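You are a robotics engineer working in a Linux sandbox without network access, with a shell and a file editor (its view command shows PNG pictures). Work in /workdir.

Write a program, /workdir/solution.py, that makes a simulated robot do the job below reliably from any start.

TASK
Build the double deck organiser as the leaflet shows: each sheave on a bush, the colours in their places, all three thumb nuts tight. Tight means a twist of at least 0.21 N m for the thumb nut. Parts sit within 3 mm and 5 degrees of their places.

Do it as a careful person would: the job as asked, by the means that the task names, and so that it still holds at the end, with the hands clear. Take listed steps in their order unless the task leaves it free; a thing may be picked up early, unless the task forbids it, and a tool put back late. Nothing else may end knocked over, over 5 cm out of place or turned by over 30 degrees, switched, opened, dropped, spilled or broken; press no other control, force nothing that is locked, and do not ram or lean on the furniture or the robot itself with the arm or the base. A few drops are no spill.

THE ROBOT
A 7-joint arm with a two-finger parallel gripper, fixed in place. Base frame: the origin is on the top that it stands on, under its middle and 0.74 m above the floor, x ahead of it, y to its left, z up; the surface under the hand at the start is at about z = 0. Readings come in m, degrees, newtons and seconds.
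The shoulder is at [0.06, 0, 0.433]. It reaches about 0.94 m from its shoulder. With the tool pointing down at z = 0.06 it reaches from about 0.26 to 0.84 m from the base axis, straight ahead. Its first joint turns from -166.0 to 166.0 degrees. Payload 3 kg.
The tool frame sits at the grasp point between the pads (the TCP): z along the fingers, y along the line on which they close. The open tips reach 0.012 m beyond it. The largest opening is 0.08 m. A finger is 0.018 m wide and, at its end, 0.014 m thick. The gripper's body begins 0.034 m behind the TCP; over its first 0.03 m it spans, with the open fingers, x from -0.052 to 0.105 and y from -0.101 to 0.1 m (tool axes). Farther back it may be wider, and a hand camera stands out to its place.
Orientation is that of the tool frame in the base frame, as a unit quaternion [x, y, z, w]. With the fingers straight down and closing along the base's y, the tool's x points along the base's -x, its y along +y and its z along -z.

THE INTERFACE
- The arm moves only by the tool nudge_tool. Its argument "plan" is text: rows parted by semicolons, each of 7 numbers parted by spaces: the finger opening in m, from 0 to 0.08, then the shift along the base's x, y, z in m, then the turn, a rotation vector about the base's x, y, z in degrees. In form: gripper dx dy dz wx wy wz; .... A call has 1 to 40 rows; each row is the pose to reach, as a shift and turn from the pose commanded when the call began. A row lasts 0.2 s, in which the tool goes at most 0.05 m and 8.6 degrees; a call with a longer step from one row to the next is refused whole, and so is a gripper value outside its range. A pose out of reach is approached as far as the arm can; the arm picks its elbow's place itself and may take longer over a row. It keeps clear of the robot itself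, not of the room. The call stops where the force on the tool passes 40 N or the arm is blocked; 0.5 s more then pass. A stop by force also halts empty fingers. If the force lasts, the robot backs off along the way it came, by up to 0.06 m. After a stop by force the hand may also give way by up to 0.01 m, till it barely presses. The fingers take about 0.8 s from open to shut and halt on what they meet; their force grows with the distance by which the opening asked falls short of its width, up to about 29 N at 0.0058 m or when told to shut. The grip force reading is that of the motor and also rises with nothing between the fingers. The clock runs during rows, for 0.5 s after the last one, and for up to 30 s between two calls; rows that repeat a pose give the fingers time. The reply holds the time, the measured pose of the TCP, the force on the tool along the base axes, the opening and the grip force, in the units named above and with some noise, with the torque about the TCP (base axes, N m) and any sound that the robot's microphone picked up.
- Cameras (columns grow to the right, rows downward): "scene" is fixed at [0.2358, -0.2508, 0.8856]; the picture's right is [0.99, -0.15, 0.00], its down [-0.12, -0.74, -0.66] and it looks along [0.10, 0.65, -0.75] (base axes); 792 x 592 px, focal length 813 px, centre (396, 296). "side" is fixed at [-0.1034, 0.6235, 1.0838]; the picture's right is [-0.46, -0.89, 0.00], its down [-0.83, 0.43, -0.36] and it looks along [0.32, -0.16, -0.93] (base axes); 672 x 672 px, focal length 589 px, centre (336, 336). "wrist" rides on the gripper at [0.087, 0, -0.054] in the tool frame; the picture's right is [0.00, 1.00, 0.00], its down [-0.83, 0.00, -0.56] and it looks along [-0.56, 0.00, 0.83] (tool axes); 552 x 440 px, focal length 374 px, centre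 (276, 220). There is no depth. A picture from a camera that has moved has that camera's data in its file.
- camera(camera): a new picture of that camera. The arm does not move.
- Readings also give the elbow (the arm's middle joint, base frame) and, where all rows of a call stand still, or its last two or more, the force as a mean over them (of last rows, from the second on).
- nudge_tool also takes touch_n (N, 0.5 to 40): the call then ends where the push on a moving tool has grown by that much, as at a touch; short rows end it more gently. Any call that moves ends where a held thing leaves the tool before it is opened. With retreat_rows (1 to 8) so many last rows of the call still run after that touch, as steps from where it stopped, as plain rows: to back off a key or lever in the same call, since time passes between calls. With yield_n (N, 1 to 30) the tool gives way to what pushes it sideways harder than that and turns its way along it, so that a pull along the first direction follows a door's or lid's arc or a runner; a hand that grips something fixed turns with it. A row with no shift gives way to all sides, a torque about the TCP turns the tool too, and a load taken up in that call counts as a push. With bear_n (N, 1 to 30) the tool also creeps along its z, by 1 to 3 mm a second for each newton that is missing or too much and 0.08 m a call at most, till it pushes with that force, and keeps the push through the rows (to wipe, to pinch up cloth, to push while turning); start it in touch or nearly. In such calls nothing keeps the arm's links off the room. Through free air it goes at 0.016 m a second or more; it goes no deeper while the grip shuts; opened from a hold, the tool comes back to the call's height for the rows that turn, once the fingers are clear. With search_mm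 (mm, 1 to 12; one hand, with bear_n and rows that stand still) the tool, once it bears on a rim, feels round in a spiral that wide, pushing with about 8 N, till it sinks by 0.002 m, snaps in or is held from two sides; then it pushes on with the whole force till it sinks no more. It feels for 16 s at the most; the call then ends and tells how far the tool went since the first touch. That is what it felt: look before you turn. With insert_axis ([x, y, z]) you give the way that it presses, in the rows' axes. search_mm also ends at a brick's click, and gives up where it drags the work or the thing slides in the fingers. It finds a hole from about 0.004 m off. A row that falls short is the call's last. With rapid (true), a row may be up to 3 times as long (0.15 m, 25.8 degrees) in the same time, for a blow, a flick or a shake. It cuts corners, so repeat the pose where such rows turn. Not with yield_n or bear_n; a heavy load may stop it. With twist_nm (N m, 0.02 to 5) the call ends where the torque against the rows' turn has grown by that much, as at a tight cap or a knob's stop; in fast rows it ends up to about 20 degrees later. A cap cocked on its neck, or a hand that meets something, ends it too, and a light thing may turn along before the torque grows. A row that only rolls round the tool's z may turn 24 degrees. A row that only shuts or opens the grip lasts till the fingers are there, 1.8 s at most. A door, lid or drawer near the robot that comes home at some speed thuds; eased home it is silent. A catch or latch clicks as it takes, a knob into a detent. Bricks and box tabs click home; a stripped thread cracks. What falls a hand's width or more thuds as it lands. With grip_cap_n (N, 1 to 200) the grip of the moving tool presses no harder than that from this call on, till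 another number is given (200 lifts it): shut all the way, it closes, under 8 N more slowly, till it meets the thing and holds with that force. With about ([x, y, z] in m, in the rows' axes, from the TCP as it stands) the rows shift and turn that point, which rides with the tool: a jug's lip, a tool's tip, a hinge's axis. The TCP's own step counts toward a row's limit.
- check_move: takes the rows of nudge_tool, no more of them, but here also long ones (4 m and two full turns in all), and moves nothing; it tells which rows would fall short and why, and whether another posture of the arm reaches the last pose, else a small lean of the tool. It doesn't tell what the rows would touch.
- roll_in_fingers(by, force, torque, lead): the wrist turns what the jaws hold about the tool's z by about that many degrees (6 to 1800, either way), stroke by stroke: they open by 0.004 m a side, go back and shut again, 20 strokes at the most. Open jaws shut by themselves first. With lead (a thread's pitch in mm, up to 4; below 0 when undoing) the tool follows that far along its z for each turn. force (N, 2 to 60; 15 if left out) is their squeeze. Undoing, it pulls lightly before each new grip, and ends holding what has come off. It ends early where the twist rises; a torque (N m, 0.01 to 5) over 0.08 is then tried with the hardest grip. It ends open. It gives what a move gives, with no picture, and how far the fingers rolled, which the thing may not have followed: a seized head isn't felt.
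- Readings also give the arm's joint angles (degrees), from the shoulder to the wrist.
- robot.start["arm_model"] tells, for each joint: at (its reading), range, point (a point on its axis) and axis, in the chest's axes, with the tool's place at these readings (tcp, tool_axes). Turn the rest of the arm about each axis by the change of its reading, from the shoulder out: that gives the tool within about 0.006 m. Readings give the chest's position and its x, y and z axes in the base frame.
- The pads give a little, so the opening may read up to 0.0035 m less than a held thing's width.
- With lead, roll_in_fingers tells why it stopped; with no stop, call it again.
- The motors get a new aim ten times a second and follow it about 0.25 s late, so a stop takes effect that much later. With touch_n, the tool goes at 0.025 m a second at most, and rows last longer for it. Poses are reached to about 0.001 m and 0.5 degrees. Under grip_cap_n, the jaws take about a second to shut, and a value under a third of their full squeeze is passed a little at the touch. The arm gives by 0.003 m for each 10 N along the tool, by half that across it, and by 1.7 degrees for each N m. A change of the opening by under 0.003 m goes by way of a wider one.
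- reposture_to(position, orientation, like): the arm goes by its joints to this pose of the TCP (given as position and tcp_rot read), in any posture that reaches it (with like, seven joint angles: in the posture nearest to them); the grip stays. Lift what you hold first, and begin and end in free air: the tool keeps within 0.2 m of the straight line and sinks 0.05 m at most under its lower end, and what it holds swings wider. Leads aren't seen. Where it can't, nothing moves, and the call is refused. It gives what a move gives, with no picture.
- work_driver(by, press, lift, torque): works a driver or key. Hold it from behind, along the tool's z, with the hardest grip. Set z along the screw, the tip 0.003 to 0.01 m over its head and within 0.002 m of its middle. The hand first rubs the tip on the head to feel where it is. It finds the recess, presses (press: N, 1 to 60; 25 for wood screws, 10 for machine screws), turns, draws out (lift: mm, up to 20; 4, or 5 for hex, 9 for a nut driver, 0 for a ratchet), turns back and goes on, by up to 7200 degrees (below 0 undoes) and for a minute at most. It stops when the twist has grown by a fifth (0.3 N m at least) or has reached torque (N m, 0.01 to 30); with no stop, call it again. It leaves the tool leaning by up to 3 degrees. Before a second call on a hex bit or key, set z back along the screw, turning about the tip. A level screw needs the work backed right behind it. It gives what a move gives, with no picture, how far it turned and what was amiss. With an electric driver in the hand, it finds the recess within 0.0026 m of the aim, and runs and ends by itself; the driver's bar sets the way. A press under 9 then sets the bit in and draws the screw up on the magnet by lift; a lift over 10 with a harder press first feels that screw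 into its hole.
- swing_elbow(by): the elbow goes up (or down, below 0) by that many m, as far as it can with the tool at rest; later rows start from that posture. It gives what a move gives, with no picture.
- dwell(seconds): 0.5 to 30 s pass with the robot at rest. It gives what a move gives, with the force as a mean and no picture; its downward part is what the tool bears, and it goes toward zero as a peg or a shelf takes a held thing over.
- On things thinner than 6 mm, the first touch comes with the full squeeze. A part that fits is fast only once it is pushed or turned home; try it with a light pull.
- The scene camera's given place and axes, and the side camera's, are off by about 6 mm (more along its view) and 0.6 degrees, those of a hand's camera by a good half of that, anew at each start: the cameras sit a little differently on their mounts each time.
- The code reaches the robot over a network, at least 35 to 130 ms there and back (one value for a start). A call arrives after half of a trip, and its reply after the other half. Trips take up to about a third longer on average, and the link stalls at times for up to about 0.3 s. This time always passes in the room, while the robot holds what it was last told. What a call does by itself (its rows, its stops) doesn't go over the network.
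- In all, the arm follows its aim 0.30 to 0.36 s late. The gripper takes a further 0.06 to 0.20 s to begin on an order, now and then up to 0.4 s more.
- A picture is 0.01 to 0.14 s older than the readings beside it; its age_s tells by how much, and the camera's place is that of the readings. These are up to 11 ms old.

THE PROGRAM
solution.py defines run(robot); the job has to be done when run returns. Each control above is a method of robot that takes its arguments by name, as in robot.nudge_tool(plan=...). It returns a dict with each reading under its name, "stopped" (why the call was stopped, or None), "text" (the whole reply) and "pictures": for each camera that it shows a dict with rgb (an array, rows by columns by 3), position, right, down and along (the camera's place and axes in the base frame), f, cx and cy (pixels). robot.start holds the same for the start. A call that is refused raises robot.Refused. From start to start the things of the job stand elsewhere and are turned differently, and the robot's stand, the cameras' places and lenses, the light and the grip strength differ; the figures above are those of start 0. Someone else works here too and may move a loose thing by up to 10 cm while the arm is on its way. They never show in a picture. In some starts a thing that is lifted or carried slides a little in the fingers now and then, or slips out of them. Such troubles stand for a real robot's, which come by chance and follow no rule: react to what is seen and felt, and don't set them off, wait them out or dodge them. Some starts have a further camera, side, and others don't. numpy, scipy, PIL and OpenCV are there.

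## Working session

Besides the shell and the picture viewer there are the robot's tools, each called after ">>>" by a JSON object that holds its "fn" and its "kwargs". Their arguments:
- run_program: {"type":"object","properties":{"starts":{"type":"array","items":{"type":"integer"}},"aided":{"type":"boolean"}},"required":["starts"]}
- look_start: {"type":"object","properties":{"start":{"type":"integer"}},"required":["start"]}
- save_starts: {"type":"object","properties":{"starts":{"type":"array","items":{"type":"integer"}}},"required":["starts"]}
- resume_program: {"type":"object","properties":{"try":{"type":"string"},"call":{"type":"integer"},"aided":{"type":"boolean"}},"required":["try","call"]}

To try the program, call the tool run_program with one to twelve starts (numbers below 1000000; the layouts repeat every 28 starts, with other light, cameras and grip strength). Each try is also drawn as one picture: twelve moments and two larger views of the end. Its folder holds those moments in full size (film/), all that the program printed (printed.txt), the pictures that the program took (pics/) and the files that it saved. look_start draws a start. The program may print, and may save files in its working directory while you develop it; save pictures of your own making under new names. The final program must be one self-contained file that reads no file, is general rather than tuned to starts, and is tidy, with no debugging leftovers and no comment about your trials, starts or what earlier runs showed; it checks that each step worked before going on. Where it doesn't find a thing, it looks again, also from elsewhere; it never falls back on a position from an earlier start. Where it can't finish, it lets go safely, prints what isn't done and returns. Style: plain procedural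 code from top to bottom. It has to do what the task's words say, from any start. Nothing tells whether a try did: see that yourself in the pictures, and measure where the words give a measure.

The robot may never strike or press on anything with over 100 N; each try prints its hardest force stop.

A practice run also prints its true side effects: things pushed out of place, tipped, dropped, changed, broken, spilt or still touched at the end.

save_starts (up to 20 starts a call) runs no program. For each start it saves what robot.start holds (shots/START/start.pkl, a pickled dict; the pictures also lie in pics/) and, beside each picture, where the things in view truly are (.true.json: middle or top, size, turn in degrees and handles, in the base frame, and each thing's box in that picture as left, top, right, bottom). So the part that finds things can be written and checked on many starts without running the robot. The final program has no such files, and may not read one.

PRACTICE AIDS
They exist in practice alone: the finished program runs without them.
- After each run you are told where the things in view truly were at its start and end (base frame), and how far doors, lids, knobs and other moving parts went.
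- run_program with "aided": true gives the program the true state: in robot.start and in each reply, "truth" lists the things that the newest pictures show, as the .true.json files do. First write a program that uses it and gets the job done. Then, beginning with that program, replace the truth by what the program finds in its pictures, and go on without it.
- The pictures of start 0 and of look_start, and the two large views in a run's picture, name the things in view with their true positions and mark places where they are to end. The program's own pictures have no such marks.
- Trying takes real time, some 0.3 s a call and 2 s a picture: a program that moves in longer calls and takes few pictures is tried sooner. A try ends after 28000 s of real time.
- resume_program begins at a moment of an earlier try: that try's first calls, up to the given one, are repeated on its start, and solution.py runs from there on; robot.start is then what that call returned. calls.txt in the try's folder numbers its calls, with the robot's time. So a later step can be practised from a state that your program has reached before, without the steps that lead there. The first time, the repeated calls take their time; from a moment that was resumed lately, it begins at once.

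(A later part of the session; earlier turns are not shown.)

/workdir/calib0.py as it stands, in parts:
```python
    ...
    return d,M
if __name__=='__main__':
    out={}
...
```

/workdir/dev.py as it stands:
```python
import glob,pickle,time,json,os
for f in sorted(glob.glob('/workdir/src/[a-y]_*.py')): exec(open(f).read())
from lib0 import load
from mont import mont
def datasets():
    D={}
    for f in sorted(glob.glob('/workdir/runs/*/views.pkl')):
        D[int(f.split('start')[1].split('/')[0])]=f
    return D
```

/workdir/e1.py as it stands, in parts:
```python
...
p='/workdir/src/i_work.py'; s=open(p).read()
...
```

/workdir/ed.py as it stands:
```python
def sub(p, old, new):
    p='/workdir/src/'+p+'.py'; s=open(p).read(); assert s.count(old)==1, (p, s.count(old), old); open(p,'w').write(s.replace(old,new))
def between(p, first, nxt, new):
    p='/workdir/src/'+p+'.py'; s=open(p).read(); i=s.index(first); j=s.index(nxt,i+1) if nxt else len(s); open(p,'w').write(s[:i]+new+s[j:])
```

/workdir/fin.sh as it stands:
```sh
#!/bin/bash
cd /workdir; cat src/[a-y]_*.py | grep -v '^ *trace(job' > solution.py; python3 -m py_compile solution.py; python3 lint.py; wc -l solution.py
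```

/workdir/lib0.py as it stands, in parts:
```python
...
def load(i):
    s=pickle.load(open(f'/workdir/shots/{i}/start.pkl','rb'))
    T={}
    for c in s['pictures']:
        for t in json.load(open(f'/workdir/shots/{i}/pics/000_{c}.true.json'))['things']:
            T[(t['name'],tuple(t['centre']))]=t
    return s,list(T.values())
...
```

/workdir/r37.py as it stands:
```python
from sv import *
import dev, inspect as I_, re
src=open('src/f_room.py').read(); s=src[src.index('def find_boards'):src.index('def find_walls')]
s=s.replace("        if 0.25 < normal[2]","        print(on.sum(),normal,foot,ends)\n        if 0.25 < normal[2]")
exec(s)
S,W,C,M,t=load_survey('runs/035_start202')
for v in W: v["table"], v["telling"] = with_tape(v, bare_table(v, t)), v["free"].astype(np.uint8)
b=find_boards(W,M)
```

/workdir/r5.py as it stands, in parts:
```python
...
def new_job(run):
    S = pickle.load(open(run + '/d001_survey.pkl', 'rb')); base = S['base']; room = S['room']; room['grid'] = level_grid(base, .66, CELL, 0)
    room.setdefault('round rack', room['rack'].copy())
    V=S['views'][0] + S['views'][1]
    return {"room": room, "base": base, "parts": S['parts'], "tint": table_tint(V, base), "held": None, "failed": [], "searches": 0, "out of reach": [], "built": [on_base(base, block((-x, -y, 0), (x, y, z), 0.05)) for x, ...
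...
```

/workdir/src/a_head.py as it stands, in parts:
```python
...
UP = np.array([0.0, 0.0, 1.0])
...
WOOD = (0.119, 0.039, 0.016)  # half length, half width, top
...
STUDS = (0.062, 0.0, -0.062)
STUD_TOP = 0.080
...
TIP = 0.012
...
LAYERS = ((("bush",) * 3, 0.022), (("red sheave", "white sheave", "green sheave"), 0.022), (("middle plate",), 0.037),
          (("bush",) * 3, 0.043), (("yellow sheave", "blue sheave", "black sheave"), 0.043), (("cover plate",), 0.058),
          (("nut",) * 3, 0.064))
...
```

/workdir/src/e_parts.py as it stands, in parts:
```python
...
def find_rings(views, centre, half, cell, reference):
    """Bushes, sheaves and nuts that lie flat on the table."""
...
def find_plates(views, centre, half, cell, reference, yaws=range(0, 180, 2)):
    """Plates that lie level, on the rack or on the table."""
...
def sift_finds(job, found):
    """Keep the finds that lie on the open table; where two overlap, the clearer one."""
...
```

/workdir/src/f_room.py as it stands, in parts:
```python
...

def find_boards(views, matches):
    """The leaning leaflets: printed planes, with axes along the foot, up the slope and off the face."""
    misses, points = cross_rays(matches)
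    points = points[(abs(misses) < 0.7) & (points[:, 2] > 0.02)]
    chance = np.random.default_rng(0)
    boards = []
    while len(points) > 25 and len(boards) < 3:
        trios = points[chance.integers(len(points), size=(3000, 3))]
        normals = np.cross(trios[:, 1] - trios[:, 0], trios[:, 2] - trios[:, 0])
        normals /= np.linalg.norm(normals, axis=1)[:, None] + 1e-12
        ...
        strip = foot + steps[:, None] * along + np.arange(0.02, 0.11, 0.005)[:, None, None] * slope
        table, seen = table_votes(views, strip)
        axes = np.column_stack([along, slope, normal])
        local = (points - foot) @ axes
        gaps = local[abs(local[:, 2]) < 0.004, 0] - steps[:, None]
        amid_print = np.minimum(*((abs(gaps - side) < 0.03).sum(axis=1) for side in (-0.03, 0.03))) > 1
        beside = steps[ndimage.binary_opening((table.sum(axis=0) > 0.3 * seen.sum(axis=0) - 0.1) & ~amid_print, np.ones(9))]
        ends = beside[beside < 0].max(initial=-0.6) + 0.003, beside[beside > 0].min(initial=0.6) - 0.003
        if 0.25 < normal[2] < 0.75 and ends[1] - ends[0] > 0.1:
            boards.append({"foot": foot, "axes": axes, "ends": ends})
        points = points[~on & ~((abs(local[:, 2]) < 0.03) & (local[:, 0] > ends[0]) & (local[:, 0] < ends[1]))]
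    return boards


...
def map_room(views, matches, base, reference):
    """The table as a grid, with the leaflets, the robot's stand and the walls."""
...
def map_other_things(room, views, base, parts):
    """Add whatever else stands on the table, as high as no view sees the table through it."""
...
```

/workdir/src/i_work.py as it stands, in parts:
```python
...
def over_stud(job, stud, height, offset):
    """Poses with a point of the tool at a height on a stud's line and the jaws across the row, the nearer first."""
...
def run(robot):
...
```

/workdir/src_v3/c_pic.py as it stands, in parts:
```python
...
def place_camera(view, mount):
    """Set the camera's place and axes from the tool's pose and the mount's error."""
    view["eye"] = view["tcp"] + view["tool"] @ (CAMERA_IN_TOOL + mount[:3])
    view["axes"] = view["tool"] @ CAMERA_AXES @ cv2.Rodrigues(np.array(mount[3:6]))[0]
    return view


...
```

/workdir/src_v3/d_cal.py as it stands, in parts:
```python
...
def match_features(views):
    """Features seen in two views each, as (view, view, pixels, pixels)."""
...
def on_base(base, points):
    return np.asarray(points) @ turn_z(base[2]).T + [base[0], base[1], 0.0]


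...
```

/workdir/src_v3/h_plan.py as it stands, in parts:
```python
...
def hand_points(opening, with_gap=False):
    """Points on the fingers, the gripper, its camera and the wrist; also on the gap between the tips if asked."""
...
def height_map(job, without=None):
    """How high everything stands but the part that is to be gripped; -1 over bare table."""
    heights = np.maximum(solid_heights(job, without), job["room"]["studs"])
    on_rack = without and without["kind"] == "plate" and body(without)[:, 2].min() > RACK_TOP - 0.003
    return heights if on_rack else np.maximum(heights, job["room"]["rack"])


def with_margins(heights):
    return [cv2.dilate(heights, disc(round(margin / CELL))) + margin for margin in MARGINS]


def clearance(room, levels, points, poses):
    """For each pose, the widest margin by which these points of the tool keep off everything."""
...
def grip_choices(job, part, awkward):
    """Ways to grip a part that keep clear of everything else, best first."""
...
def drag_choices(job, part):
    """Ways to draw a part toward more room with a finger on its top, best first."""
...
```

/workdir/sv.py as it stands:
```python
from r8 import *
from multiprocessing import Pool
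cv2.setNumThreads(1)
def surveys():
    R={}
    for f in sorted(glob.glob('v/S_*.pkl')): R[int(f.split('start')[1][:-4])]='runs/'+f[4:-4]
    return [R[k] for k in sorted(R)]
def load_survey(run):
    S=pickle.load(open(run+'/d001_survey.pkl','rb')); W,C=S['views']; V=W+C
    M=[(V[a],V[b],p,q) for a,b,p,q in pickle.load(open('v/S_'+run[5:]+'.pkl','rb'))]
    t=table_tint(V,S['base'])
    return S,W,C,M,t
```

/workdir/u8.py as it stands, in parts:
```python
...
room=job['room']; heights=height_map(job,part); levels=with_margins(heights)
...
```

>>> {"fn": "run_program", "kwargs": {"starts": [301,303,305,306,307,309,311,313,315,317,319,322], "aided": true}}

```text
start 301: the program ran to its end; ended at 97 s after 63 calls; force stops 0; side effects: none; picture: runs/038_start301/film.png
truly, at the start (base frame, m): axle bush middle [0.331, -0.611, 0.008], turned -108.0 degrees; red sheave middle [0.035, -0.329, 0.007], turned -44.0 degrees; axle bush middle [0.265, -0.577, 0.008], turned -161.0 degrees; white sheave middle [0.176, -0.334, 0.007], turned 137.0 degrees; axle bush middle [0.233, -0.365, 0.008], turned 52.0 degrees; green sheave middle [0.007, -0.242, 0.007], turned 147.0 degrees; middle plate middle [0.156, -0.429, 0.017], turned 128.0 degrees; axle bush middle [0.332, -0.439, 0.008], turned 120.0 degrees; yellow sheave middle [-0.063, -0.3, 0.007], turned 131.0 degrees; axle bush middle [0.278, -0.402, 0.008], turned 62.0 degrees; blue sheave middle [-0.101, -0.406, 0.007], turned -88.0 degrees; axle bush middle [0.258, -0.676, 0.008], turned 77.0 degrees; black sheave middle [0.128, -0.232, 0.007], turned 159.0 degrees; cover plate middle [0.098, -0.475, 0.017], turned 128.0 degrees; thumb nut middle [0.176, -0.668, 0.008], turned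 -42.0 degrees; thumb nut middle [0.299, -0.536, 0.008], turned 180.0 degrees
truly, at the end (base frame, m): axle bush middle [0.331, -0.611, 0.008], turned -108.0 degrees; red sheave middle [0.035, -0.329, 0.007], turned -44.0 degrees; axle bush middle [0.265, -0.577, 0.008], turned -161.0 degrees; white sheave middle [0.176, -0.334, 0.007], turned 137.0 degrees; axle bush middle [0.233, -0.365, 0.008], turned 52.0 degrees; green sheave middle [0.007, -0.242, 0.007], turned 147.0 degrees; middle plate middle [0.156, -0.429, 0.017], turned 128.0 degrees; axle bush middle [0.332, -0.439, 0.008], turned 120.0 degrees; yellow sheave middle [-0.063, -0.3, 0.007], turned 131.0 degrees; axle bush middle [0.278, -0.402, 0.008], turned 62.0 degrees; blue sheave middle [-0.101, -0.406, 0.007], turned -88.0 degrees; axle bush middle [0.258, -0.676, 0.008], turned 77.0 degrees; black sheave middle [0.128, -0.232, 0.007], turned 159.0 degrees; cover plate middle [0.098, -0.475, 0.017], turned 128.0 degrees; thumb nut middle [0.176, -0.668, 0.008], turned -42.0 degrees; thumb nut middle [0.299, -0.536, 0.008], turned 180.0 degrees
not done: bush, bush, bush, red sheave, white sheave, green sheave, middle plate, bush, bush, bush, yellow sheave, blue sheave, black sheave, cover plate, nut, nut, nut

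start 303: the program ran to its end; ended at 89 s after 63 calls; force stops 0; side effects: none; picture: runs/038_start303/film.png
truly, at the start (base frame, m): axle bush middle [0.51, 0.275, 0.008], turned 66.0 degrees; red sheave middle [0.377, 0.003, 0.007], turned -150.0 degrees; axle bush middle [0.82, 0.096, 0.008], turned -143.0 degrees; white sheave middle [0.326, -0.079, 0.007], turned -20.0 degrees; axle bush middle [0.543, 0.248, 0.008], turned 29.0 degrees; green sheave middle [0.212, 0.033, 0.007], turned -108.0 degrees; middle plate middle [0.449, 0.155, 0.017], turned -132.0 degrees; axle bush middle [0.494, 0.376, 0.008], turned -74.0 degrees; yellow sheave middle [0.44, -0.119, 0.007], turned -120.0 degrees; axle bush middle [0.483, 0.324, 0.008], turned 84.0 degrees; blue sheave middle [0.344, 0.229, 0.007], turned 18.0 degrees; axle bush middle [0.416, 0.369, 0.008], turned -69.0 degrees; black sheave middle [0.298, 0.071, 0.007], turned -50.0 degrees; cover plate middle [0.504, 0.105, 0.017], turned -132.0 degrees; thumb nut middle [0.62, 0.355, 0.008], turned -7.0 degrees; thumb nut middle [0.63, 0.207, 0.008], turned 55.0 degrees
truly, at the end (base frame, m): axle bush middle [0.51, 0.275, 0.008], turned 66.0 degrees; red sheave middle [0.377, 0.003, 0.007], turned -150.0 degrees; axle bush middle [0.82, 0.096, 0.008], turned -143.0 degrees; white sheave middle [0.326, -0.079, 0.007], turned -20.0 degrees; axle bush middle [0.543, 0.248, 0.008], turned 29.0 degrees; green sheave middle [0.212, 0.033, 0.007], turned -108.0 degrees; middle plate middle [0.449, 0.155, 0.017], turned -132.0 degrees; axle bush middle [0.494, 0.376, 0.008], turned -74.0 degrees; yellow sheave middle [0.44, -0.119, 0.007], turned -120.0 degrees; axle bush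 middle [0.483, 0.324, 0.008], turned 84.0 degrees; blue sheave middle [0.344, 0.229, 0.007], turned 18.0 degrees; axle bush middle [0.416, 0.369, 0.008], turned -69.0 degrees; black sheave middle [0.298, 0.071, 0.007], turned -50.0 degrees; cover plate middle [0.504, 0.105, 0.017], turned -132.0 degrees; thumb nut middle [0.62, 0.355, 0.008], turned -7.0 degrees; thumb nut middle [0.63, 0.207, 0.008], turned 55.0 degrees
not done: bush, bush, bush, red sheave, white sheave, green sheave, middle plate, bush, bush, bush, yellow sheave, blue sheave, black sheave, cover plate, nut, nut, nut

start 305: the program ran to its end; ended at 93 s after 63 calls; force stops 0; side effects: none; picture: runs/038_start305/film.png
truly, at the start (base frame, m): axle bush middle [0.637, -0.261, 0.008], turned 15.0 degrees; red sheave middle [0.247, -0.293, 0.007], turned 34.0 degrees; axle bush middle [0.593, -0.411, 0.008], turned 12.0 degrees; white sheave middle [0.141, -0.519, 0.007], turned -57.0 degrees; axle bush middle [0.399, -0.442, 0.008], turned 71.0 degrees; green sheave middle [0.173, -0.203, 0.007], turned -168.0 degrees; middle plate middle [0.411, -0.194, 0.017], turned -178.0 degrees; axle bush middle [0.573, -0.325, 0.008], turned 35.0 degrees; yellow sheave middle [0.152, -0.401, 0.007], turned -4.0 degrees; axle bush middle [0.393, -0.107, 0.008], turned -134.0 degrees; blue sheave middle [0.16, -0.316, 0.007], turned 79.0 degrees; axle bush middle [0.58, -0.148, 0.008], turned -62.0 degrees; black sheave middle [0.253, -0.188, 0.007], turned -163.0 degrees; cover plate middle [0.413, -0.268, 0.017], turned -178.0 degrees; thumb nut middle [0.324, -0.076, 0.008], turned 160.0 degrees; thumb nut middle [0.672, -0.35, 0.008], turned 171.0 degrees
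truly, at the end (base frame, m): axle bush middle [0.637, -0.261, 0.008], turned 15.0 degrees; red sheave middle [0.247, -0.293, 0.007], turned 34.0 degrees; axle bush middle [0.593, -0.411, 0.008], turned 12.0 degrees; white sheave middle [0.141, -0.519, 0.007], turned -57.0 degrees; axle bush middle [0.399, -0.442, 0.008], turned 71.0 degrees; green sheave middle [0.173, -0.203, 0.007], turned -168.0 degrees; middle plate middle [0.411, -0.194, 0.017], turned -178.0 degrees; axle bush middle [0.573, -0.325, 0.008], turned 35.0 degrees; yellow sheave middle [0.152, -0.401, 0.007], turned -4.0 degrees; axle bush middle [0.393, -0.107, 0.008], turned -134.0 degrees; blue sheave middle [0.16, -0.316, 0.007], turned 79.0 degrees; axle bush middle [0.58, -0.148, 0.008], turned -62.0 degrees; black sheave middle [0.253, -0.188, 0.007], turned -163.0 degrees; cover plate middle [0.413, -0.268, 0.017], turned -178.0 degrees; thumb nut middle [0.324, -0.076, 0.008], turned 160.0 degrees; thumb nut middle [0.672, -0.35, 0.008], turned 171.0 degrees
not done: bush, bush, bush, red sheave, white sheave, green sheave, middle plate, bush, bush, bush, yellow sheave, blue sheave, black sheave, cover plate, nut, nut, nut

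start 306: the program ran to its end; ended at 94 s after 63 calls; force stops 0; side effects: none; picture: runs/038_start306/film.png
truly, at the start (base frame, m): axle bush middle [0.189, -0.246, 0.008], turned 112.0 degrees; red sheave middle [0.253, -0.266, 0.007], turned -172.0 degrees; axle bush middle [0.578, -0.411, 0.008], turned 110.0 degrees; white sheave middle [0.128, -0.475, 0.007], turned 27.0 degrees; axle bush middle [0.605, -0.326, 0.008], turned -148.0 degrees; green sheave middle [0.197, -0.182, 0.007], turned 175.0 degrees; middle plate middle [0.408, -0.188, 0.017], turned -172.0 degrees; axle bush middle [0.694, -0.536, 0.008], turned -99.0 degrees; yellow sheave middle [0.272, -0.342, 0.007], turned -69.0 degrees; axle bush middle [0.484, -0.092, 0.008], turned 120.0 degrees; blue sheave middle [0.218, -0.421, 0.007], turned 101.0 degrees; axle bush middle [0.654, -0.337, 0.008], turned -32.0 degrees; black sheave middle [0.242, -0.088, 0.007], turned -20.0 degrees; cover plate middle [0.419, -0.261, 0.017], turned -172.0 degrees; thumb nut middle [0.529, -0.12, 0.008], turned 169.0 degrees; thumb nut middle [0.626, -0.412, 0.008], turned -113.0 degrees
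truly, at the end (base frame, m): axle bush middle [0.189, -0.246, 0.008], turned 112.0 degrees; red sheave middle [0.253, -0.266, 0.007], turned -172.0 degrees; axle bush middle [0.578, -0.411, 0.008], turned 110.0 degrees; white sheave middle [0.128, -0.475, 0.007], turned 27.0 degrees; axle bush middle [0.605, -0.326, 0.008], turned -148.0 degrees; green sheave middle [0.197, -0.182, 0.007], turned 175.0 degrees; middle plate middle [0.408, -0.188, 0.017], turned -172.0 degrees; yellow sheave middle [0.272, -0.342, 0.007], turned -69.0 degrees; axle bush middle [0.484, -0.092, 0.008], turned 120.0 degrees; blue sheave middle [0.218, -0.421, 0.007], turned 101.0 degrees; axle bush middle [0.654, -0.337, 0.008], turned -32.0 degrees; black sheave middle [0.242, -0.088, 0.007], turned -20.0 degrees; cover plate middle [0.419, -0.261, 0.017], turned -172.0 degrees; thumb nut middle [0.529, -0.12, 0.008], turned 169.0 degrees; thumb nut middle [0.626, -0.412, 0.008], turned -113.0 degrees; thumb nut middle [0.695, -0.149, 0.008], turned 114.0 degrees
not done: bush, bush, bush, red sheave, white sheave, green sheave, middle plate, bush, bush, bush, yellow sheave, blue sheave, black sheave, cover plate, nut, nut, nut

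start 307: the program ran to its end; ended at 92 s after 63 calls; force stops 0; side effects: none; picture: runs/038_start307/film.png
truly, at the start (base frame, m): axle bush middle [0.342, 0.586, 0.008], turned 13.0 degrees; red sheave middle [0.375, 0.262, 0.007], turned 135.0 degrees; axle bush middle [0.295, 0.488, 0.008], turned -177.0 degrees; white sheave middle [0.336, 0.175, 0.007], turned -91.0 degrees; axle bush middle [0.297, 0.688, 0.008], turned -70.0 degrees; green sheave middle [0.166, 0.217, 0.007], turned -68.0 degrees; middle plate middle [0.154, 0.438, 0.017], turned -89.0 degrees; axle bush middle [0.434, 0.473, 0.008], turned 19.0 degrees; yellow sheave middle [0.254, 0.165, 0.007], turned -92.0 degrees; axle bush middle [0.416, 0.643, 0.008], turned 31.0 degrees; blue sheave middle [0.441, 0.155, 0.007], turned 52.0 degrees; axle bush middle [0.17, 0.575, 0.008], turned -73.0 degrees; black sheave middle [0.282, 0.285, 0.007], turned 0.0 degrees; cover plate middle [0.228, 0.439, 0.017], turned -89.0 degrees; thumb nut middle [0.286, 0.614, 0.008], turned 67.0 degrees; thumb nut middle [0.135, 0.628, 0.008], turned 23.0 degrees
truly, at the end (base frame, m): axle bush middle [0.342, 0.586, 0.008], turned 13.0 degrees; red sheave middle [0.375, 0.262, 0.007], turned 135.0 degrees; axle bush middle [0.295, 0.488, 0.008], turned -177.0 degrees; white sheave middle [0.336, 0.175, 0.007], turned -91.0 degrees; axle bush middle [0.297, 0.688, 0.008], turned -70.0 degrees; green sheave middle [0.166, 0.217, 0.007], turned -68.0 degrees; middle plate middle [0.154, 0.438, 0.017], turned -89.0 degrees; axle bush middle [0.434, 0.473, 0.008], turned 19.0 degrees; yellow sheave middle [0.254, 0.165, 0.007], turned -92.0 degrees; axle bush middle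 [0.416, 0.643, 0.008], turned 31.0 degrees; blue sheave middle [0.441, 0.155, 0.007], turned 52.0 degrees; axle bush middle [0.17, 0.575, 0.008], turned -73.0 degrees; black sheave middle [0.282, 0.285, 0.007], turned 0.0 degrees; cover plate middle [0.228, 0.439, 0.017], turned -89.0 degrees; thumb nut middle [0.286, 0.614, 0.008], turned 67.0 degrees; thumb nut middle [0.135, 0.628, 0.008], turned 23.0 degrees
not done: bush, bush, bush, red sheave, white sheave, green sheave, middle plate, bush, bush, bush, yellow sheave, blue sheave, black sheave, cover plate, nut, nut, nut

start 309: the program ran to its end; ended at 88 s after 63 calls; force stops 0; side effects: none; picture: runs/038_start309/film.png
truly, at the start (base frame, m): axle bush middle [0.03, 0.427, 0.008], turned -16.0 degrees; red sheave middle [0.085, 0.32, 0.007], turned 130.0 degrees; axle bush middle [0.123, 0.539, 0.008], turned -1.0 degrees; white sheave middle [0.246, 0.28, 0.007], turned 9.0 degrees; axle bush middle [0.414, 0.254, 0.008], turned 2.0 degrees; green sheave middle [0.17, 0.244, 0.007], turned -68.0 degrees; middle plate middle [0.188, 0.425, 0.017], turned -90.0 degrees; axle bush middle [0.021, 0.545, 0.008], turned -73.0 degrees; yellow sheave middle [0.272, 0.158, 0.007], turned -90.0 degrees; axle bush middle [0.089, 0.404, 0.008], turned -51.0 degrees; blue sheave middle [0.321, 0.243, 0.007], turned 14.0 degrees; axle bush middle [0.27, 0.55, 0.008], turned 123.0 degrees; black sheave middle [0.531, 0.132, 0.007], turned 81.0 degrees; cover plate middle [0.262, 0.425, 0.017], turned -90.0 degrees; thumb nut middle [0.395, 0.644, 0.008], turned -132.0 degrees; thumb nut middle [0.092, 0.676, 0.008], turned 96.0 degrees
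truly, at the end (base frame, m): axle bush middle [0.03, 0.427, 0.008], turned -16.0 degrees; red sheave middle [0.085, 0.32, 0.007], turned 130.0 degrees; axle bush middle [0.123, 0.539, 0.008], turned -1.0 degrees; white sheave middle [0.246, 0.28, 0.007], turned 9.0 degrees; axle bush middle [0.414, 0.254, 0.008], turned 2.0 degrees; green sheave middle [0.17, 0.244, 0.007], turned -68.0 degrees; middle plate middle [0.188, 0.425, 0.017], turned -90.0 degrees; axle bush middle [0.021, 0.545, 0.008], turned -73.0 degrees; yellow sheave middle [0.272, 0.158, 0.007], turned -90.0 degrees; axle bush middle [0.089, 0.404, 0.008], turned -51.0 degrees; blue sheave middle [0.321, 0.243, 0.007], turned 14.0 degrees; axle bush middle [0.27, 0.55, 0.008], turned 123.0 degrees; black sheave middle [0.531, 0.132, 0.007], turned 81.0 degrees; cover plate middle [0.262, 0.425, 0.017], turned -90.0 degrees; thumb nut middle [0.395, 0.644, 0.008], turned -132.0 degrees; thumb nut middle [0.092, 0.676, 0.008], turned 96.0 degrees
not done: bush, bush, bush, red sheave, white sheave, green sheave, middle plate, bush, bush, bush, yellow sheave, blue sheave, black sheave, cover plate, nut, nut, nut

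start 311: the program ran to its end; ended at 94 s after 63 calls; force stops 0; side effects: none; picture: runs/038_start311/film.png
truly, at the start (base frame, m): axle bush middle [0.662, 0.295, 0.008], turned 115.0 degrees; red sheave middle [0.37, 0.004, 0.007], turned -155.0 degrees; axle bush middle [0.55, 0.307, 0.008], turned -52.0 degrees; white sheave middle [0.457, -0.139, 0.007], turned 38.0 degrees; axle bush middle [0.654, 0.166, 0.008], turned -13.0 degrees; green sheave middle [0.245, 0.146, 0.007], turned 156.0 degrees; middle plate middle [0.438, 0.16, 0.017], turned -126.0 degrees; axle bush middle [0.707, 0.264, 0.008], turned -168.0 degrees; yellow sheave middle [0.275, -0.029, 0.007], turned 11.0 degrees; axle bush middle [0.604, 0.302, 0.008], turned -26.0 degrees; blue sheave middle [0.361, -0.125, 0.007], turned -108.0 degrees; axle bush middle [0.728, 0.205, 0.008], turned 170.0 degrees; black sheave middle [0.29, 0.081, 0.007], turned -125.0 degrees; cover plate middle [0.498, 0.117, 0.017], turned -126.0 degrees; thumb nut middle [0.473, 0.424, 0.008], turned -49.0 degrees; thumb nut middle [0.435, 0.265, 0.008], turned 41.0 degrees
truly, at the end (base frame, m): axle bush middle [0.662, 0.295, 0.008], turned 115.0 degrees; red sheave middle [0.37, 0.004, 0.007], turned -155.0 degrees; axle bush middle [0.55, 0.307, 0.008], turned -52.0 degrees; white sheave middle [0.457, -0.139, 0.007], turned 38.0 degrees; axle bush middle [0.654, 0.166, 0.008], turned -13.0 degrees; green sheave middle [0.245, 0.146, 0.007], turned 156.0 degrees; middle plate middle [0.438, 0.16, 0.017], turned -126.0 degrees; axle bush middle [0.707, 0.264, 0.008], turned -168.0 degrees; yellow sheave middle [0.275, -0.029, 0.007], turned 11.0 degrees; axle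 bush middle [0.604, 0.302, 0.008], turned -26.0 degrees; blue sheave middle [0.361, -0.125, 0.007], turned -108.0 degrees; axle bush middle [0.728, 0.205, 0.008], turned 170.0 degrees; black sheave middle [0.29, 0.081, 0.007], turned -125.0 degrees; cover plate middle [0.498, 0.117, 0.017], turned -126.0 degrees; thumb nut middle [0.473, 0.424, 0.008], turned -49.0 degrees; thumb nut middle [0.435, 0.265, 0.008], turned 41.0 degrees
not done: bush, bush, bush, red sheave, white sheave, green sheave, middle plate, bush, bush, bush, yellow sheave, blue sheave, black sheave, cover plate, nut, nut, nut

start 313: the program ran to its end; ended at 79 s after 61 calls; force stops 0; side effects: none; picture: runs/038_start313/film.png
truly, at the start (base frame, m): axle bush middle [0.107, 0.496, 0.008], turned 95.0 degrees; red sheave middle [0.177, 0.234, 0.007], turned -88.0 degrees; axle bush middle [0.265, 0.534, 0.008], turned 113.0 degrees; white sheave middle [0.449, 0.101, 0.007], turned -51.0 degrees; axle bush middle [0.449, 0.278, 0.008], turned -92.0 degrees; green sheave middle [0.304, 0.222, 0.007], turned -121.0 degrees; middle plate middle [0.188, 0.375, 0.017], turned -90.0 degrees; axle bush middle [0.294, 0.659, 0.008], turned -99.0 degrees; yellow sheave middle [0.29, 0.121, 0.007], turned 169.0 degrees; axle bush middle [0.347, 0.557, 0.008], turned -83.0 degrees; blue sheave middle [0.392, 0.182, 0.007], turned 105.0 degrees; axle bush middle [0.475, 0.633, 0.008], turned -72.0 degrees; black sheave middle [0.055, 0.402, 0.007], turned -51.0 degrees; cover plate middle [0.262, 0.375, 0.017], turned -90.0 degrees; thumb nut middle [0.397, 0.54, 0.008], turned -25.0 degrees; thumb nut middle [0.439, 0.415, 0.008], turned 173.0 degrees
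truly, at the end (base frame, m): axle bush middle [0.107, 0.496, 0.008], turned 95.0 degrees; red sheave middle [0.177, 0.234, 0.007], turned -88.0 degrees; axle bush middle [0.265, 0.534, 0.008], turned 113.0 degrees; white sheave middle [0.449, 0.101, 0.007], turned -51.0 degrees; axle bush middle [0.449, 0.278, 0.008], turned -92.0 degrees; green sheave middle [0.304, 0.222, 0.007], turned -121.0 degrees; middle plate middle [0.188, 0.375, 0.017], turned -90.0 degrees; axle bush middle [0.294, 0.659, 0.008], turned -99.0 degrees; yellow sheave middle [0.29, 0.121, 0.007], turned 169.0 degrees; axle bush middle [0.347, 0.557, 0.008], turned -83.0 degrees; blue sheave middle [0.392, 0.182, 0.007], turned 105.0 degrees; axle bush middle [0.475, 0.633, 0.008], turned -72.0 degrees; black sheave middle [0.055, 0.402, 0.007], turned -51.0 degrees; cover plate middle [0.262, 0.375, 0.017], turned -90.0 degrees; thumb nut middle [0.397, 0.54, 0.008], turned -25.0 degrees; thumb nut middle [0.439, 0.415, 0.008], turned 173.0 degrees
not done: bush, bush, bush, red sheave, white sheave, green sheave, middle plate, bush, bush, bush, yellow sheave, blue sheave, black sheave, cover plate, nut, nut, nut

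start 315: the program ran to its end; ended at 91 s after 63 calls; force stops 0; side effects: none; picture: runs/038_start315/film.png
truly, at the start (base frame, m): axle bush middle [-0.013, -0.602, 0.008], turned -20.0 degrees; red sheave middle [-0.16, -0.429, 0.007], turned -47.0 degrees; axle bush middle [0.019, -0.38, 0.008], turned -142.0 degrees; white sheave middle [0.116, -0.251, 0.007], turned -127.0 degrees; axle bush middle [0.061, -0.516, 0.008], turned 178.0 degrees; green sheave middle [0.052, -0.299, 0.007], turned 137.0 degrees; middle plate middle [0.168, -0.433, 0.017], turned 135.0 degrees; axle bush middle [0.263, -0.511, 0.008], turned -136.0 degrees; yellow sheave middle [-0.087, -0.366, 0.007], turned 39.0 degrees; axle bush middle [0.239, -0.692, 0.008], turned 122.0 degrees; blue sheave middle [-0.048, -0.437, 0.007], turned -45.0 degrees; axle bush middle [0.415, -0.566, 0.008], turned 146.0 degrees; black sheave middle [0.292, -0.417, 0.007], turned 167.0 degrees; cover plate middle [0.115, -0.486, 0.017], turned 135.0 degrees; thumb nut middle [0.212, -0.354, 0.008], turned -108.0 degrees; thumb nut middle [0.34, -0.591, 0.008], turned -68.0 degrees
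truly, at the end (base frame, m): axle bush middle [-0.013, -0.602, 0.008], turned -20.0 degrees; red sheave middle [-0.16, -0.429, 0.007], turned -47.0 degrees; axle bush middle [0.019, -0.38, 0.008], turned -142.0 degrees; white sheave middle [0.116, -0.251, 0.007], turned -127.0 degrees; axle bush middle [0.061, -0.516, 0.008], turned 178.0 degrees; green sheave middle [0.052, -0.299, 0.007], turned 137.0 degrees; middle plate middle [0.168, -0.433, 0.017], turned 135.0 degrees; axle bush middle [0.263, -0.511, 0.008], turned -136.0 degrees; yellow sheave middle [-0.087, -0.366, 0.007], turned 39.0 degrees; axle bush middle [0.239, -0.692, 0.008], turned 122.0 degrees; blue sheave middle [-0.048, -0.437, 0.007], turned -45.0 degrees; axle bush middle [0.415, -0.566, 0.008], turned 146.0 degrees; black sheave middle [0.292, -0.417, 0.007], turned 167.0 degrees; cover plate middle [0.115, -0.486, 0.017], turned 135.0 degrees; thumb nut middle [0.212, -0.354, 0.008], turned -108.0 degrees; thumb nut middle [0.34, -0.591, 0.008], turned -68.0 degrees
not done: bush, bush, bush, red sheave, white sheave, green sheave, middle plate, bush, bush, bush, yellow sheave, blue sheave, black sheave, cover plate, nut, nut, nut

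start 317: the program ran to its end; ended at 83 s after 61 calls; force stops 0; side effects: none; picture: runs/038_start317/film.png
truly, at the start (base frame, m): axle bush middle [0.75, 0.078, 0.008], turned 75.0 degrees; red sheave middle [0.309, -0.075, 0.007], turned -115.0 degrees; axle bush middle [0.539, 0.167, 0.008], turned -24.0 degrees; white sheave middle [0.372, -0.325, 0.007], turned 26.0 degrees; axle bush middle [0.47, -0.144, 0.008], turned -90.0 degrees; green sheave middle [0.319, 0.136, 0.007], turned -54.0 degrees; middle plate middle [0.387, 0.091, 0.017], turned -130.0 degrees; axle bush middle [0.325, 0.223, 0.008], turned -10.0 degrees; yellow sheave middle [0.191, -0.069, 0.007], turned -133.0 degrees; axle bush middle [0.574, 0.126, 0.008], turned -61.0 degrees; blue sheave middle [0.37, -0.118, 0.007], turned 46.0 degrees; axle bush middle [0.595, 0.202, 0.008], turned 83.0 degrees; black sheave middle [0.26, 0.073, 0.007], turned -132.0 degrees; cover plate middle [0.444, 0.043, 0.017], turned -130.0 degrees; thumb nut middle [0.639, 0.138, 0.008], turned 101.0 degrees; thumb nut middle [0.61, 0.08, 0.008], turned 6.0 degrees
truly, at the end (base frame, m): axle bush middle [0.75, 0.078, 0.008], turned 75.0 degrees; red sheave middle [0.309, -0.075, 0.007], turned -115.0 degrees; axle bush middle [0.539, 0.167, 0.008], turned -24.0 degrees; white sheave middle [0.372, -0.325, 0.007], turned 26.0 degrees; axle bush middle [0.47, -0.144, 0.008], turned -90.0 degrees; green sheave middle [0.319, 0.136, 0.007], turned -54.0 degrees; middle plate middle [0.387, 0.091, 0.017], turned -130.0 degrees; axle bush middle [0.325, 0.223, 0.008], turned -10.0 degrees; yellow sheave middle [0.191, -0.069, 0.007], turned -133.0 degrees; axle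 bush middle [0.574, 0.126, 0.008], turned -61.0 degrees; blue sheave middle [0.37, -0.118, 0.007], turned 46.0 degrees; axle bush middle [0.595, 0.202, 0.008], turned 83.0 degrees; black sheave middle [0.26, 0.073, 0.007], turned -132.0 degrees; cover plate middle [0.444, 0.043, 0.017], turned -130.0 degrees; thumb nut middle [0.639, 0.138, 0.008], turned 101.0 degrees; thumb nut middle [0.61, 0.08, 0.008], turned 6.0 degrees
not done: bush, bush, bush, red sheave, white sheave, green sheave, middle plate, bush, bush, bush, yellow sheave, blue sheave, black sheave, cover plate, nut, nut, nut

start 319: the program ran to its end; ended at 90 s after 63 calls; force stops 0; side effects: none; picture: runs/038_start319/film.png
truly, at the start (base frame, m): axle bush middle [0.401, 0.59, 0.008], turned 12.0 degrees; red sheave middle [0.272, 0.295, 0.007], turned -93.0 degrees; axle bush middle [0.111, 0.591, 0.008], turned -163.0 degrees; white sheave middle [0.369, 0.201, 0.007], turned 178.0 degrees; axle bush middle [0.432, 0.651, 0.008], turned -138.0 degrees; green sheave middle [0.089, 0.253, 0.007], turned 8.0 degrees; middle plate middle [0.187, 0.45, 0.017], turned -88.0 degrees; axle bush middle [0.294, 0.593, 0.008], turned -28.0 degrees; yellow sheave middle [0.237, 0.158, 0.007], turned -92.0 degrees; axle bush middle [0.216, 0.652, 0.008], turned 118.0 degrees; blue sheave middle [0.351, 0.272, 0.007], turned 94.0 degrees; axle bush middle [0.028, 0.589, 0.008], turned 45.0 degrees; black sheave middle [0.172, 0.271, 0.007], turned -99.0 degrees; cover plate middle [0.261, 0.452, 0.017], turned -88.0 degrees; thumb nut middle [0.076, 0.372, 0.008], turned -22.0 degrees; thumb nut middle [0.429, 0.49, 0.008], turned 21.0 degrees
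truly, at the end (base frame, m): axle bush middle [0.401, 0.59, 0.008], turned 12.0 degrees; red sheave middle [0.272, 0.295, 0.007], turned -93.0 degrees; axle bush middle [0.111, 0.591, 0.008], turned -163.0 degrees; white sheave middle [0.369, 0.201, 0.007], turned 178.0 degrees; axle bush middle [0.432, 0.651, 0.008], turned -138.0 degrees; green sheave middle [0.089, 0.253, 0.007], turned 8.0 degrees; middle plate middle [0.187, 0.45, 0.017], turned -88.0 degrees; axle bush middle [0.294, 0.593, 0.008], turned -28.0 degrees; yellow sheave middle [0.237, 0.158, 0.007], turned -92.0 degrees; axle bush middle [0.216, 0.652, 0.008], turned 118.0 degrees; blue sheave middle [0.351, 0.272, 0.007], turned 94.0 degrees; axle bush middle [0.028, 0.589, 0.008], turned 45.0 degrees; black sheave middle [0.172, 0.271, 0.007], turned -99.0 degrees; cover plate middle [0.261, 0.452, 0.017], turned -88.0 degrees; thumb nut middle [0.076, 0.372, 0.008], turned -22.0 degrees; thumb nut middle [0.429, 0.49, 0.008], turned 21.0 degrees
not done: bush, bush, bush, red sheave, white sheave, green sheave, middle plate, bush, bush, bush, yellow sheave, blue sheave, black sheave, cover plate, nut, nut, nut

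start 322: the program ran to its end; ended at 90 s after 63 calls; force stops 0; side effects: none; picture: runs/038_start322/film.png
truly, at the start (base frame, m): axle bush middle [0.239, 0.664, 0.008], turned 20.0 degrees; red sheave middle [0.121, 0.386, 0.007], turned 4.0 degrees; axle bush middle [0.136, 0.509, 0.008], turned 29.0 degrees; white sheave middle [0.514, 0.136, 0.007], turned 93.0 degrees; axle bush middle [0.034, 0.493, 0.008], turned -137.0 degrees; green sheave middle [0.247, 0.187, 0.007], turned -145.0 degrees; middle plate middle [0.207, 0.416, 0.017], turned -95.0 degrees; axle bush middle [0.205, 0.588, 0.008], turned 179.0 degrees; yellow sheave middle [0.402, 0.151, 0.007], turned 75.0 degrees; axle bush middle [0.185, 0.55, 0.008], turned -18.0 degrees; blue sheave middle [0.395, 0.233, 0.007], turned -179.0 degrees; axle bush middle [0.295, 0.566, 0.008], turned 72.0 degrees; black sheave middle [0.201, 0.275, 0.007], turned -85.0 degrees; cover plate middle [0.281, 0.409, 0.017], turned -95.0 degrees; thumb nut middle [0.148, 0.613, 0.008], turned 48.0 degrees; thumb nut middle [0.421, 0.679, 0.008], turned 113.0 degrees
truly, at the end (base frame, m): axle bush middle [0.239, 0.664, 0.008], turned 20.0 degrees; red sheave middle [0.121, 0.386, 0.007], turned 4.0 degrees; axle bush middle [0.136, 0.509, 0.008], turned 29.0 degrees; white sheave middle [0.514, 0.136, 0.007], turned 93.0 degrees; axle bush middle [0.034, 0.493, 0.008], turned -137.0 degrees; green sheave middle [0.247, 0.187, 0.007], turned -145.0 degrees; middle plate middle [0.207, 0.416, 0.017], turned -95.0 degrees; axle bush middle [0.205, 0.588, 0.008], turned 179.0 degrees; yellow sheave middle [0.402, 0.151, 0.007], turned 75.0 degrees; axle bush middle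 [0.185, 0.55, 0.008], turned -18.0 degrees; blue sheave middle [0.395, 0.233, 0.007], turned -179.0 degrees; axle bush middle [0.295, 0.566, 0.008], turned 72.0 degrees; black sheave middle [0.201, 0.275, 0.007], turned -85.0 degrees; cover plate middle [0.281, 0.409, 0.017], turned -95.0 degrees; thumb nut middle [0.148, 0.613, 0.008], turned 48.0 degrees; thumb nut middle [0.421, 0.679, 0.008], turned 113.0 degrees
not done: bush, bush, bush, red sheave, white sheave, green sheave, middle plate, bush, bush, bush, yellow sheave, blue sheave, black sheave, cover plate, nut, nut, nut
```

```bash
cd /workdir; ./fin.sh; time python3 r40.py runs/038_* | cut -c1-230
```

```text
unused top []
long []
words []
2062 solution.py
runs/038_start301 views [11, 7] sup 1000 lack {} extra {} off [] studs [0.012 0.012 0.012] nogrip []
runs/038_start303 views [11, 7] sup 1017 lack {} extra {} off [] studs [0.012 0.012 0.012] nogrip []
runs/038_start305 views [11, 7] sup 969 lack {} extra {} off [] studs [0.012 0.012 0.012] nogrip []
runs/038_start306 views [11, 7] sup 975 lack {} extra {} off [] studs [0.012 0.012 0.012] nogrip [('bush', [0.693, -0.536], 39)]
runs/038_start307 views [11, 7] sup 1001 lack {} extra {} off [] studs [0.012 0.012 0.012] nogrip []
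runs/038_start309 views [11, 7] sup 1010 lack {} extra {} off [] studs [0.012 0.012 0.012] nogrip []
runs/038_start311 views [11, 7] sup 1022 lack {} extra {} off [] studs [0.012 0.012 0.012] nogrip []
runs/038_start313 views [11, 7] sup 1013 lack {} extra {} off [] studs [0.012 0.012 0.012] nogrip []
runs/038_start315 views [11, 7] sup 985 lack {} extra {} off [] studs [0.012 0.012 0.012] nogrip []
runs/038_start317 views [11, 7] sup 1020 lack {} extra {} off [] studs [0.012 0.012 0.012] nogrip []
runs/038_start319 views [11, 7] sup 1019 lack {'nut': 1} extra {} off ['thumb nut'] studs [0. 0. 0.] nogrip []
runs/038_start322 views [11, 7] sup 1012 lack {} extra {} off [] studs [0.012 0.012 0.012] nogrip []
real	0m17.978s
user	0m31.095s
sys	0m2.384s
```

View /workdir/v/a.png

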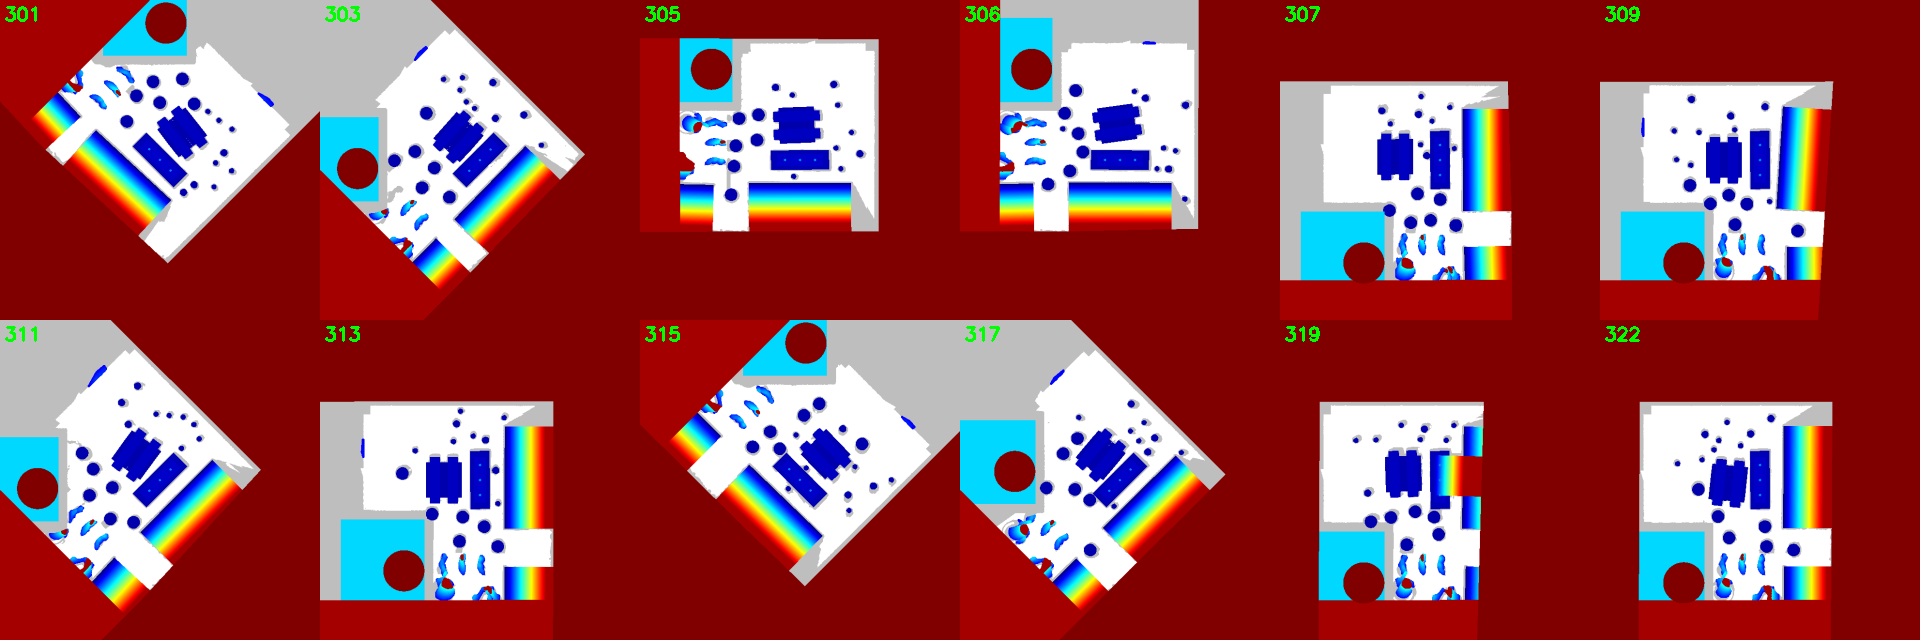

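```bash
cd /workdir; grep -l "v/S_" *.py; cat > r41.py <<'EOF'
from sv import *
def one(run):
    f='v/S_'+run[5:]+'.pkl'
    if os.path.exists(f) or not os.path.exists(run+'/d001_survey.pkl'): return
    S=pickle.load(open(run+'/d001_survey.pkl','rb')); V=S['views'][0]+S['views'][1]; ix={id(v):n for n,v in enumerate(V)}
    for v in V: place_camera(v,np.zeros(6))
    pickle.dump([(ix[id(a)],ix[id(b)],p,q) for a,b,p,q in match_features(V)],open(f,'wb'))
with Pool(2) as P: P.map(one,sys.argv[1:],1)
EOF
python3 r41.py runs/03[3-9]_*; sed -i "s#runs/035_start202#runs/038_start319#" r37.py; python3 r37.py; sed -n '/def match_features/,/^def [a-bd-z]/p' src/d_cal.py | head -50
```

```text
r35.py
sv.py
604 [-0.866  0.017  0.499] [0.469 0.413 0.   ] (np.float64(-0.23299999999999965), np.float64(0.18900000000000072))
120 [-0.875  0.022  0.485] [ 0.479 -0.029  0.   ] (np.float64(-0.09699999999999953), np.float64(0.32300000000000084))
25 [-0.917  0.026  0.398] [0.346 0.425 0.   ] (np.float64(-0.10299999999999954), np.float64(0.06300000000000061))
def match_features(views):
    """Features seen in two views each, as (view, view, pixels, pixels)."""
    sift = cv2.SIFT_create(900, contrastThreshold=0.02, enable_precise_upscale=True)
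    found = []
    for view in views:
        points, looks = sift.detectAndCompute(cv2.cvtColor(view["rgb"], cv2.COLOR_RGB2GRAY),
                                              view["free"].astype(np.uint8))
        if len(points) > 10:
            found.append((view, np.array([point.pt for point in points]), looks))
    matches = []
    for n, (first, pixels1, looks1) in enumerate(found):
        for second, pixels2, looks2 in found[:n]:
            pairs = [(a.queryIdx, a.trainIdx) for a, b in cv2.BFMatcher().knnMatch(looks1, looks2, k=2)
                     if a.distance < 0.7 * b.distance]
            if len(pairs) > 5:
                i, j = np.array(pairs).T
                miss, points = cross_rays([(first, second, pixels1[i], pixels2[j])])
                good = (abs(miss) < 25) & (points[:, 2] > -0.05) & (points[:, 2] < 0.33)
                matches.append((first, second, pixels1[i[good]], pixels2[j[good]]))
    return matches


def cross_rays(matches):
    """For each match: by how many pixels its two rays miss each other, and where they meet."""
    misses, points = [], []
    for first, second, pixels1, pixels2 in matches:
        a, b, baseline = rays(first, pixels1), rays(second, pixels2), second["eye"] - first["eye"]
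        normal = np.cross(a, b)
        sine = np.linalg.norm(normal, axis=1) + 1e-9
        reach_a, reach_b = ((np.cross(baseline, ray) * normal).sum(axis=1) / sine ** 2 for ray in (b, a))
        misses.append(normal @ baseline / sine / np.hypot(reach_a, reach_b) * first["f"])
        points.append(first["eye"] + a * reach_a[:, None])
    return np.concatenate(misses), np.concatenate(points)


def on_base(base, points):
```

```bash
cd /workdir; cat > /tmp/e.py <<'EOF'
import sys; sys.path.insert(0,'/workdir')
from ed import *
sub("f_room",'''def find_boards(views, matches):
    """The leaning leaflets: printed planes, with axes along the foot, up the slope and off the face."""''','''def find_boards(views, matches, base):
    """The leaflets: printed planes that lean behind the base, with axes along the foot, up the slope and off the face."""''')
sub("f_room",'''        if 0.25 < normal[2] < 0.75 and ends[1] - ends[0] > 0.1:
            boards.append({"foot": foot, "axes": axes, "ends": ends})
        points = points[~on & ~((abs(local[:, 2]) < 0.03) & (local[:, 0] > ends[0]) & (local[:, 0] < ends[1]))]
''','''        if 0.25 < normal[2] < 0.75 and ends[1] - ends[0] > 0.2 and (on_base(base, [0, 0, 0]) - foot) @ normal > WOOD[1]:
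            boards.append({"foot": foot, "axes": axes, "ends": ends})
            on = on | ((local[:, 0] > ends[0]) & (local[:, 0] < ends[1]))
        points = points[~on]
''')
sub("f_room","find_boards(views, matches):","find_boards(views, matches, base):")
EOF
python3 /tmp/e.py; ./fin.sh; sed -i 's/find_boards(W,M)/find_boards(W,M,S["base"])/' r36.py r37.py
cat > r42.py <<'EOF'
from sv import *
import collections
NEED=collections.Counter(n for names,_ in LAYERS for n in names)
def remap(run):
    S,W,C,M,t=load_survey(run); job=new_job(run); base=job['base']; studs=job['room']['studs']
    job["room"] = room = map_room(W, M, base, t)
    found = find_rings(W, base, 0.55, 0.001, t) + find_plates(W, base, 0.45, 0.002, t)
    job["parts"] = [dict(part, sure=True) for part in sift_finds(job, found)]
    map_other_things(room, W, base, job["parts"]); room['studs']=studs
    for v in W: v["telling"] = v["free"].astype(np.uint8)
    return job,S,find_boards(W,M,base)
def one(run):
    job,S,B=remap(run); have=collections.Counter(p['name'] for p in job['parts'])
    L=with_margins(height_map(job)); m=[clearance(job['room'],L,hand_points(.064),np.array(over_stud(job,s,STUD_TOP+.018,TIP*UP))).tolist() for s in STUDS]
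    none=[(p['name'],np.round(p['at'][:2],3).tolist(),len(drag_choices(job,p))) for p in job['parts'] if not grip_choices(job,p,False) and not grip_choices(job,p,True)]
    H=height_map(job); im=cv2.applyColorMap(np.uint8(255*(H/.3).clip(0,1)),cv2.COLORMAP_JET); im[H<0]=255; im[(H<0)&~job['room']['bare']]=190
    im=cv2.resize(im[::-1],(160,160),interpolation=cv2.INTER_AREA); cv2.putText(im,run.split('start')[1],(4,14),0,.4,(0,255,0),1)
    ln=[round(b['ends'][1]-b['ends'][0],2) for b in B]
    odd=have!=NEED or np.max(m,axis=1).min()<.012 or none or len(B)!=2 or not .41<ln[0]<.44
    return odd and f"{run} boards {np.array(ln)} lack {dict(NEED-have)} extra {dict(have-NEED)} studs {np.max(m,axis=1).min()} nogrip {none}",im
if __name__=='__main__':
    with Pool(2) as P: R=P.map(one,sys.argv[1:] or surveys(),1)
    print(len(R))
    for r in R:
        if r[0]: print(r[0])
    I=[r[1] for r in R]; I+=[I[0]*0]*(-len(I)%11); cv2.imwrite('v/a.png',np.vstack([np.hstack(I[k:k+11]) for k in range(0,len(I),11)]))
EOF
time python3 r42.py 2>&1 | tail -20
```

```text
unused top []
long []
words []
2063 solution.py
54
runs/023_start4 boards [0.42 0.39] lack {} extra {} studs 0.012 nogrip [('nut', [0.513, 0.686], 989)]
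runs/030_start26 boards [0.42 0.38] lack {} extra {} studs 0.012 nogrip [('bush', [0.693, -0.535], 83)]
runs/036_start200 boards [0.42 0.36] lack {} extra {} studs 0.012 nogrip [('nut', [0.514, 0.685], 1025)]
runs/036_start212 boards [0.42 0.4 ] lack {'bush': 1} extra {'nut': 1} studs 0.012 nogrip []
runs/038_start306 boards [0.42 0.38] lack {} extra {} studs 0.012 nogrip [('bush', [0.693, -0.536], 43)]
real	3m30.685s
user	6m33.721s
sys	0m14.756s
```

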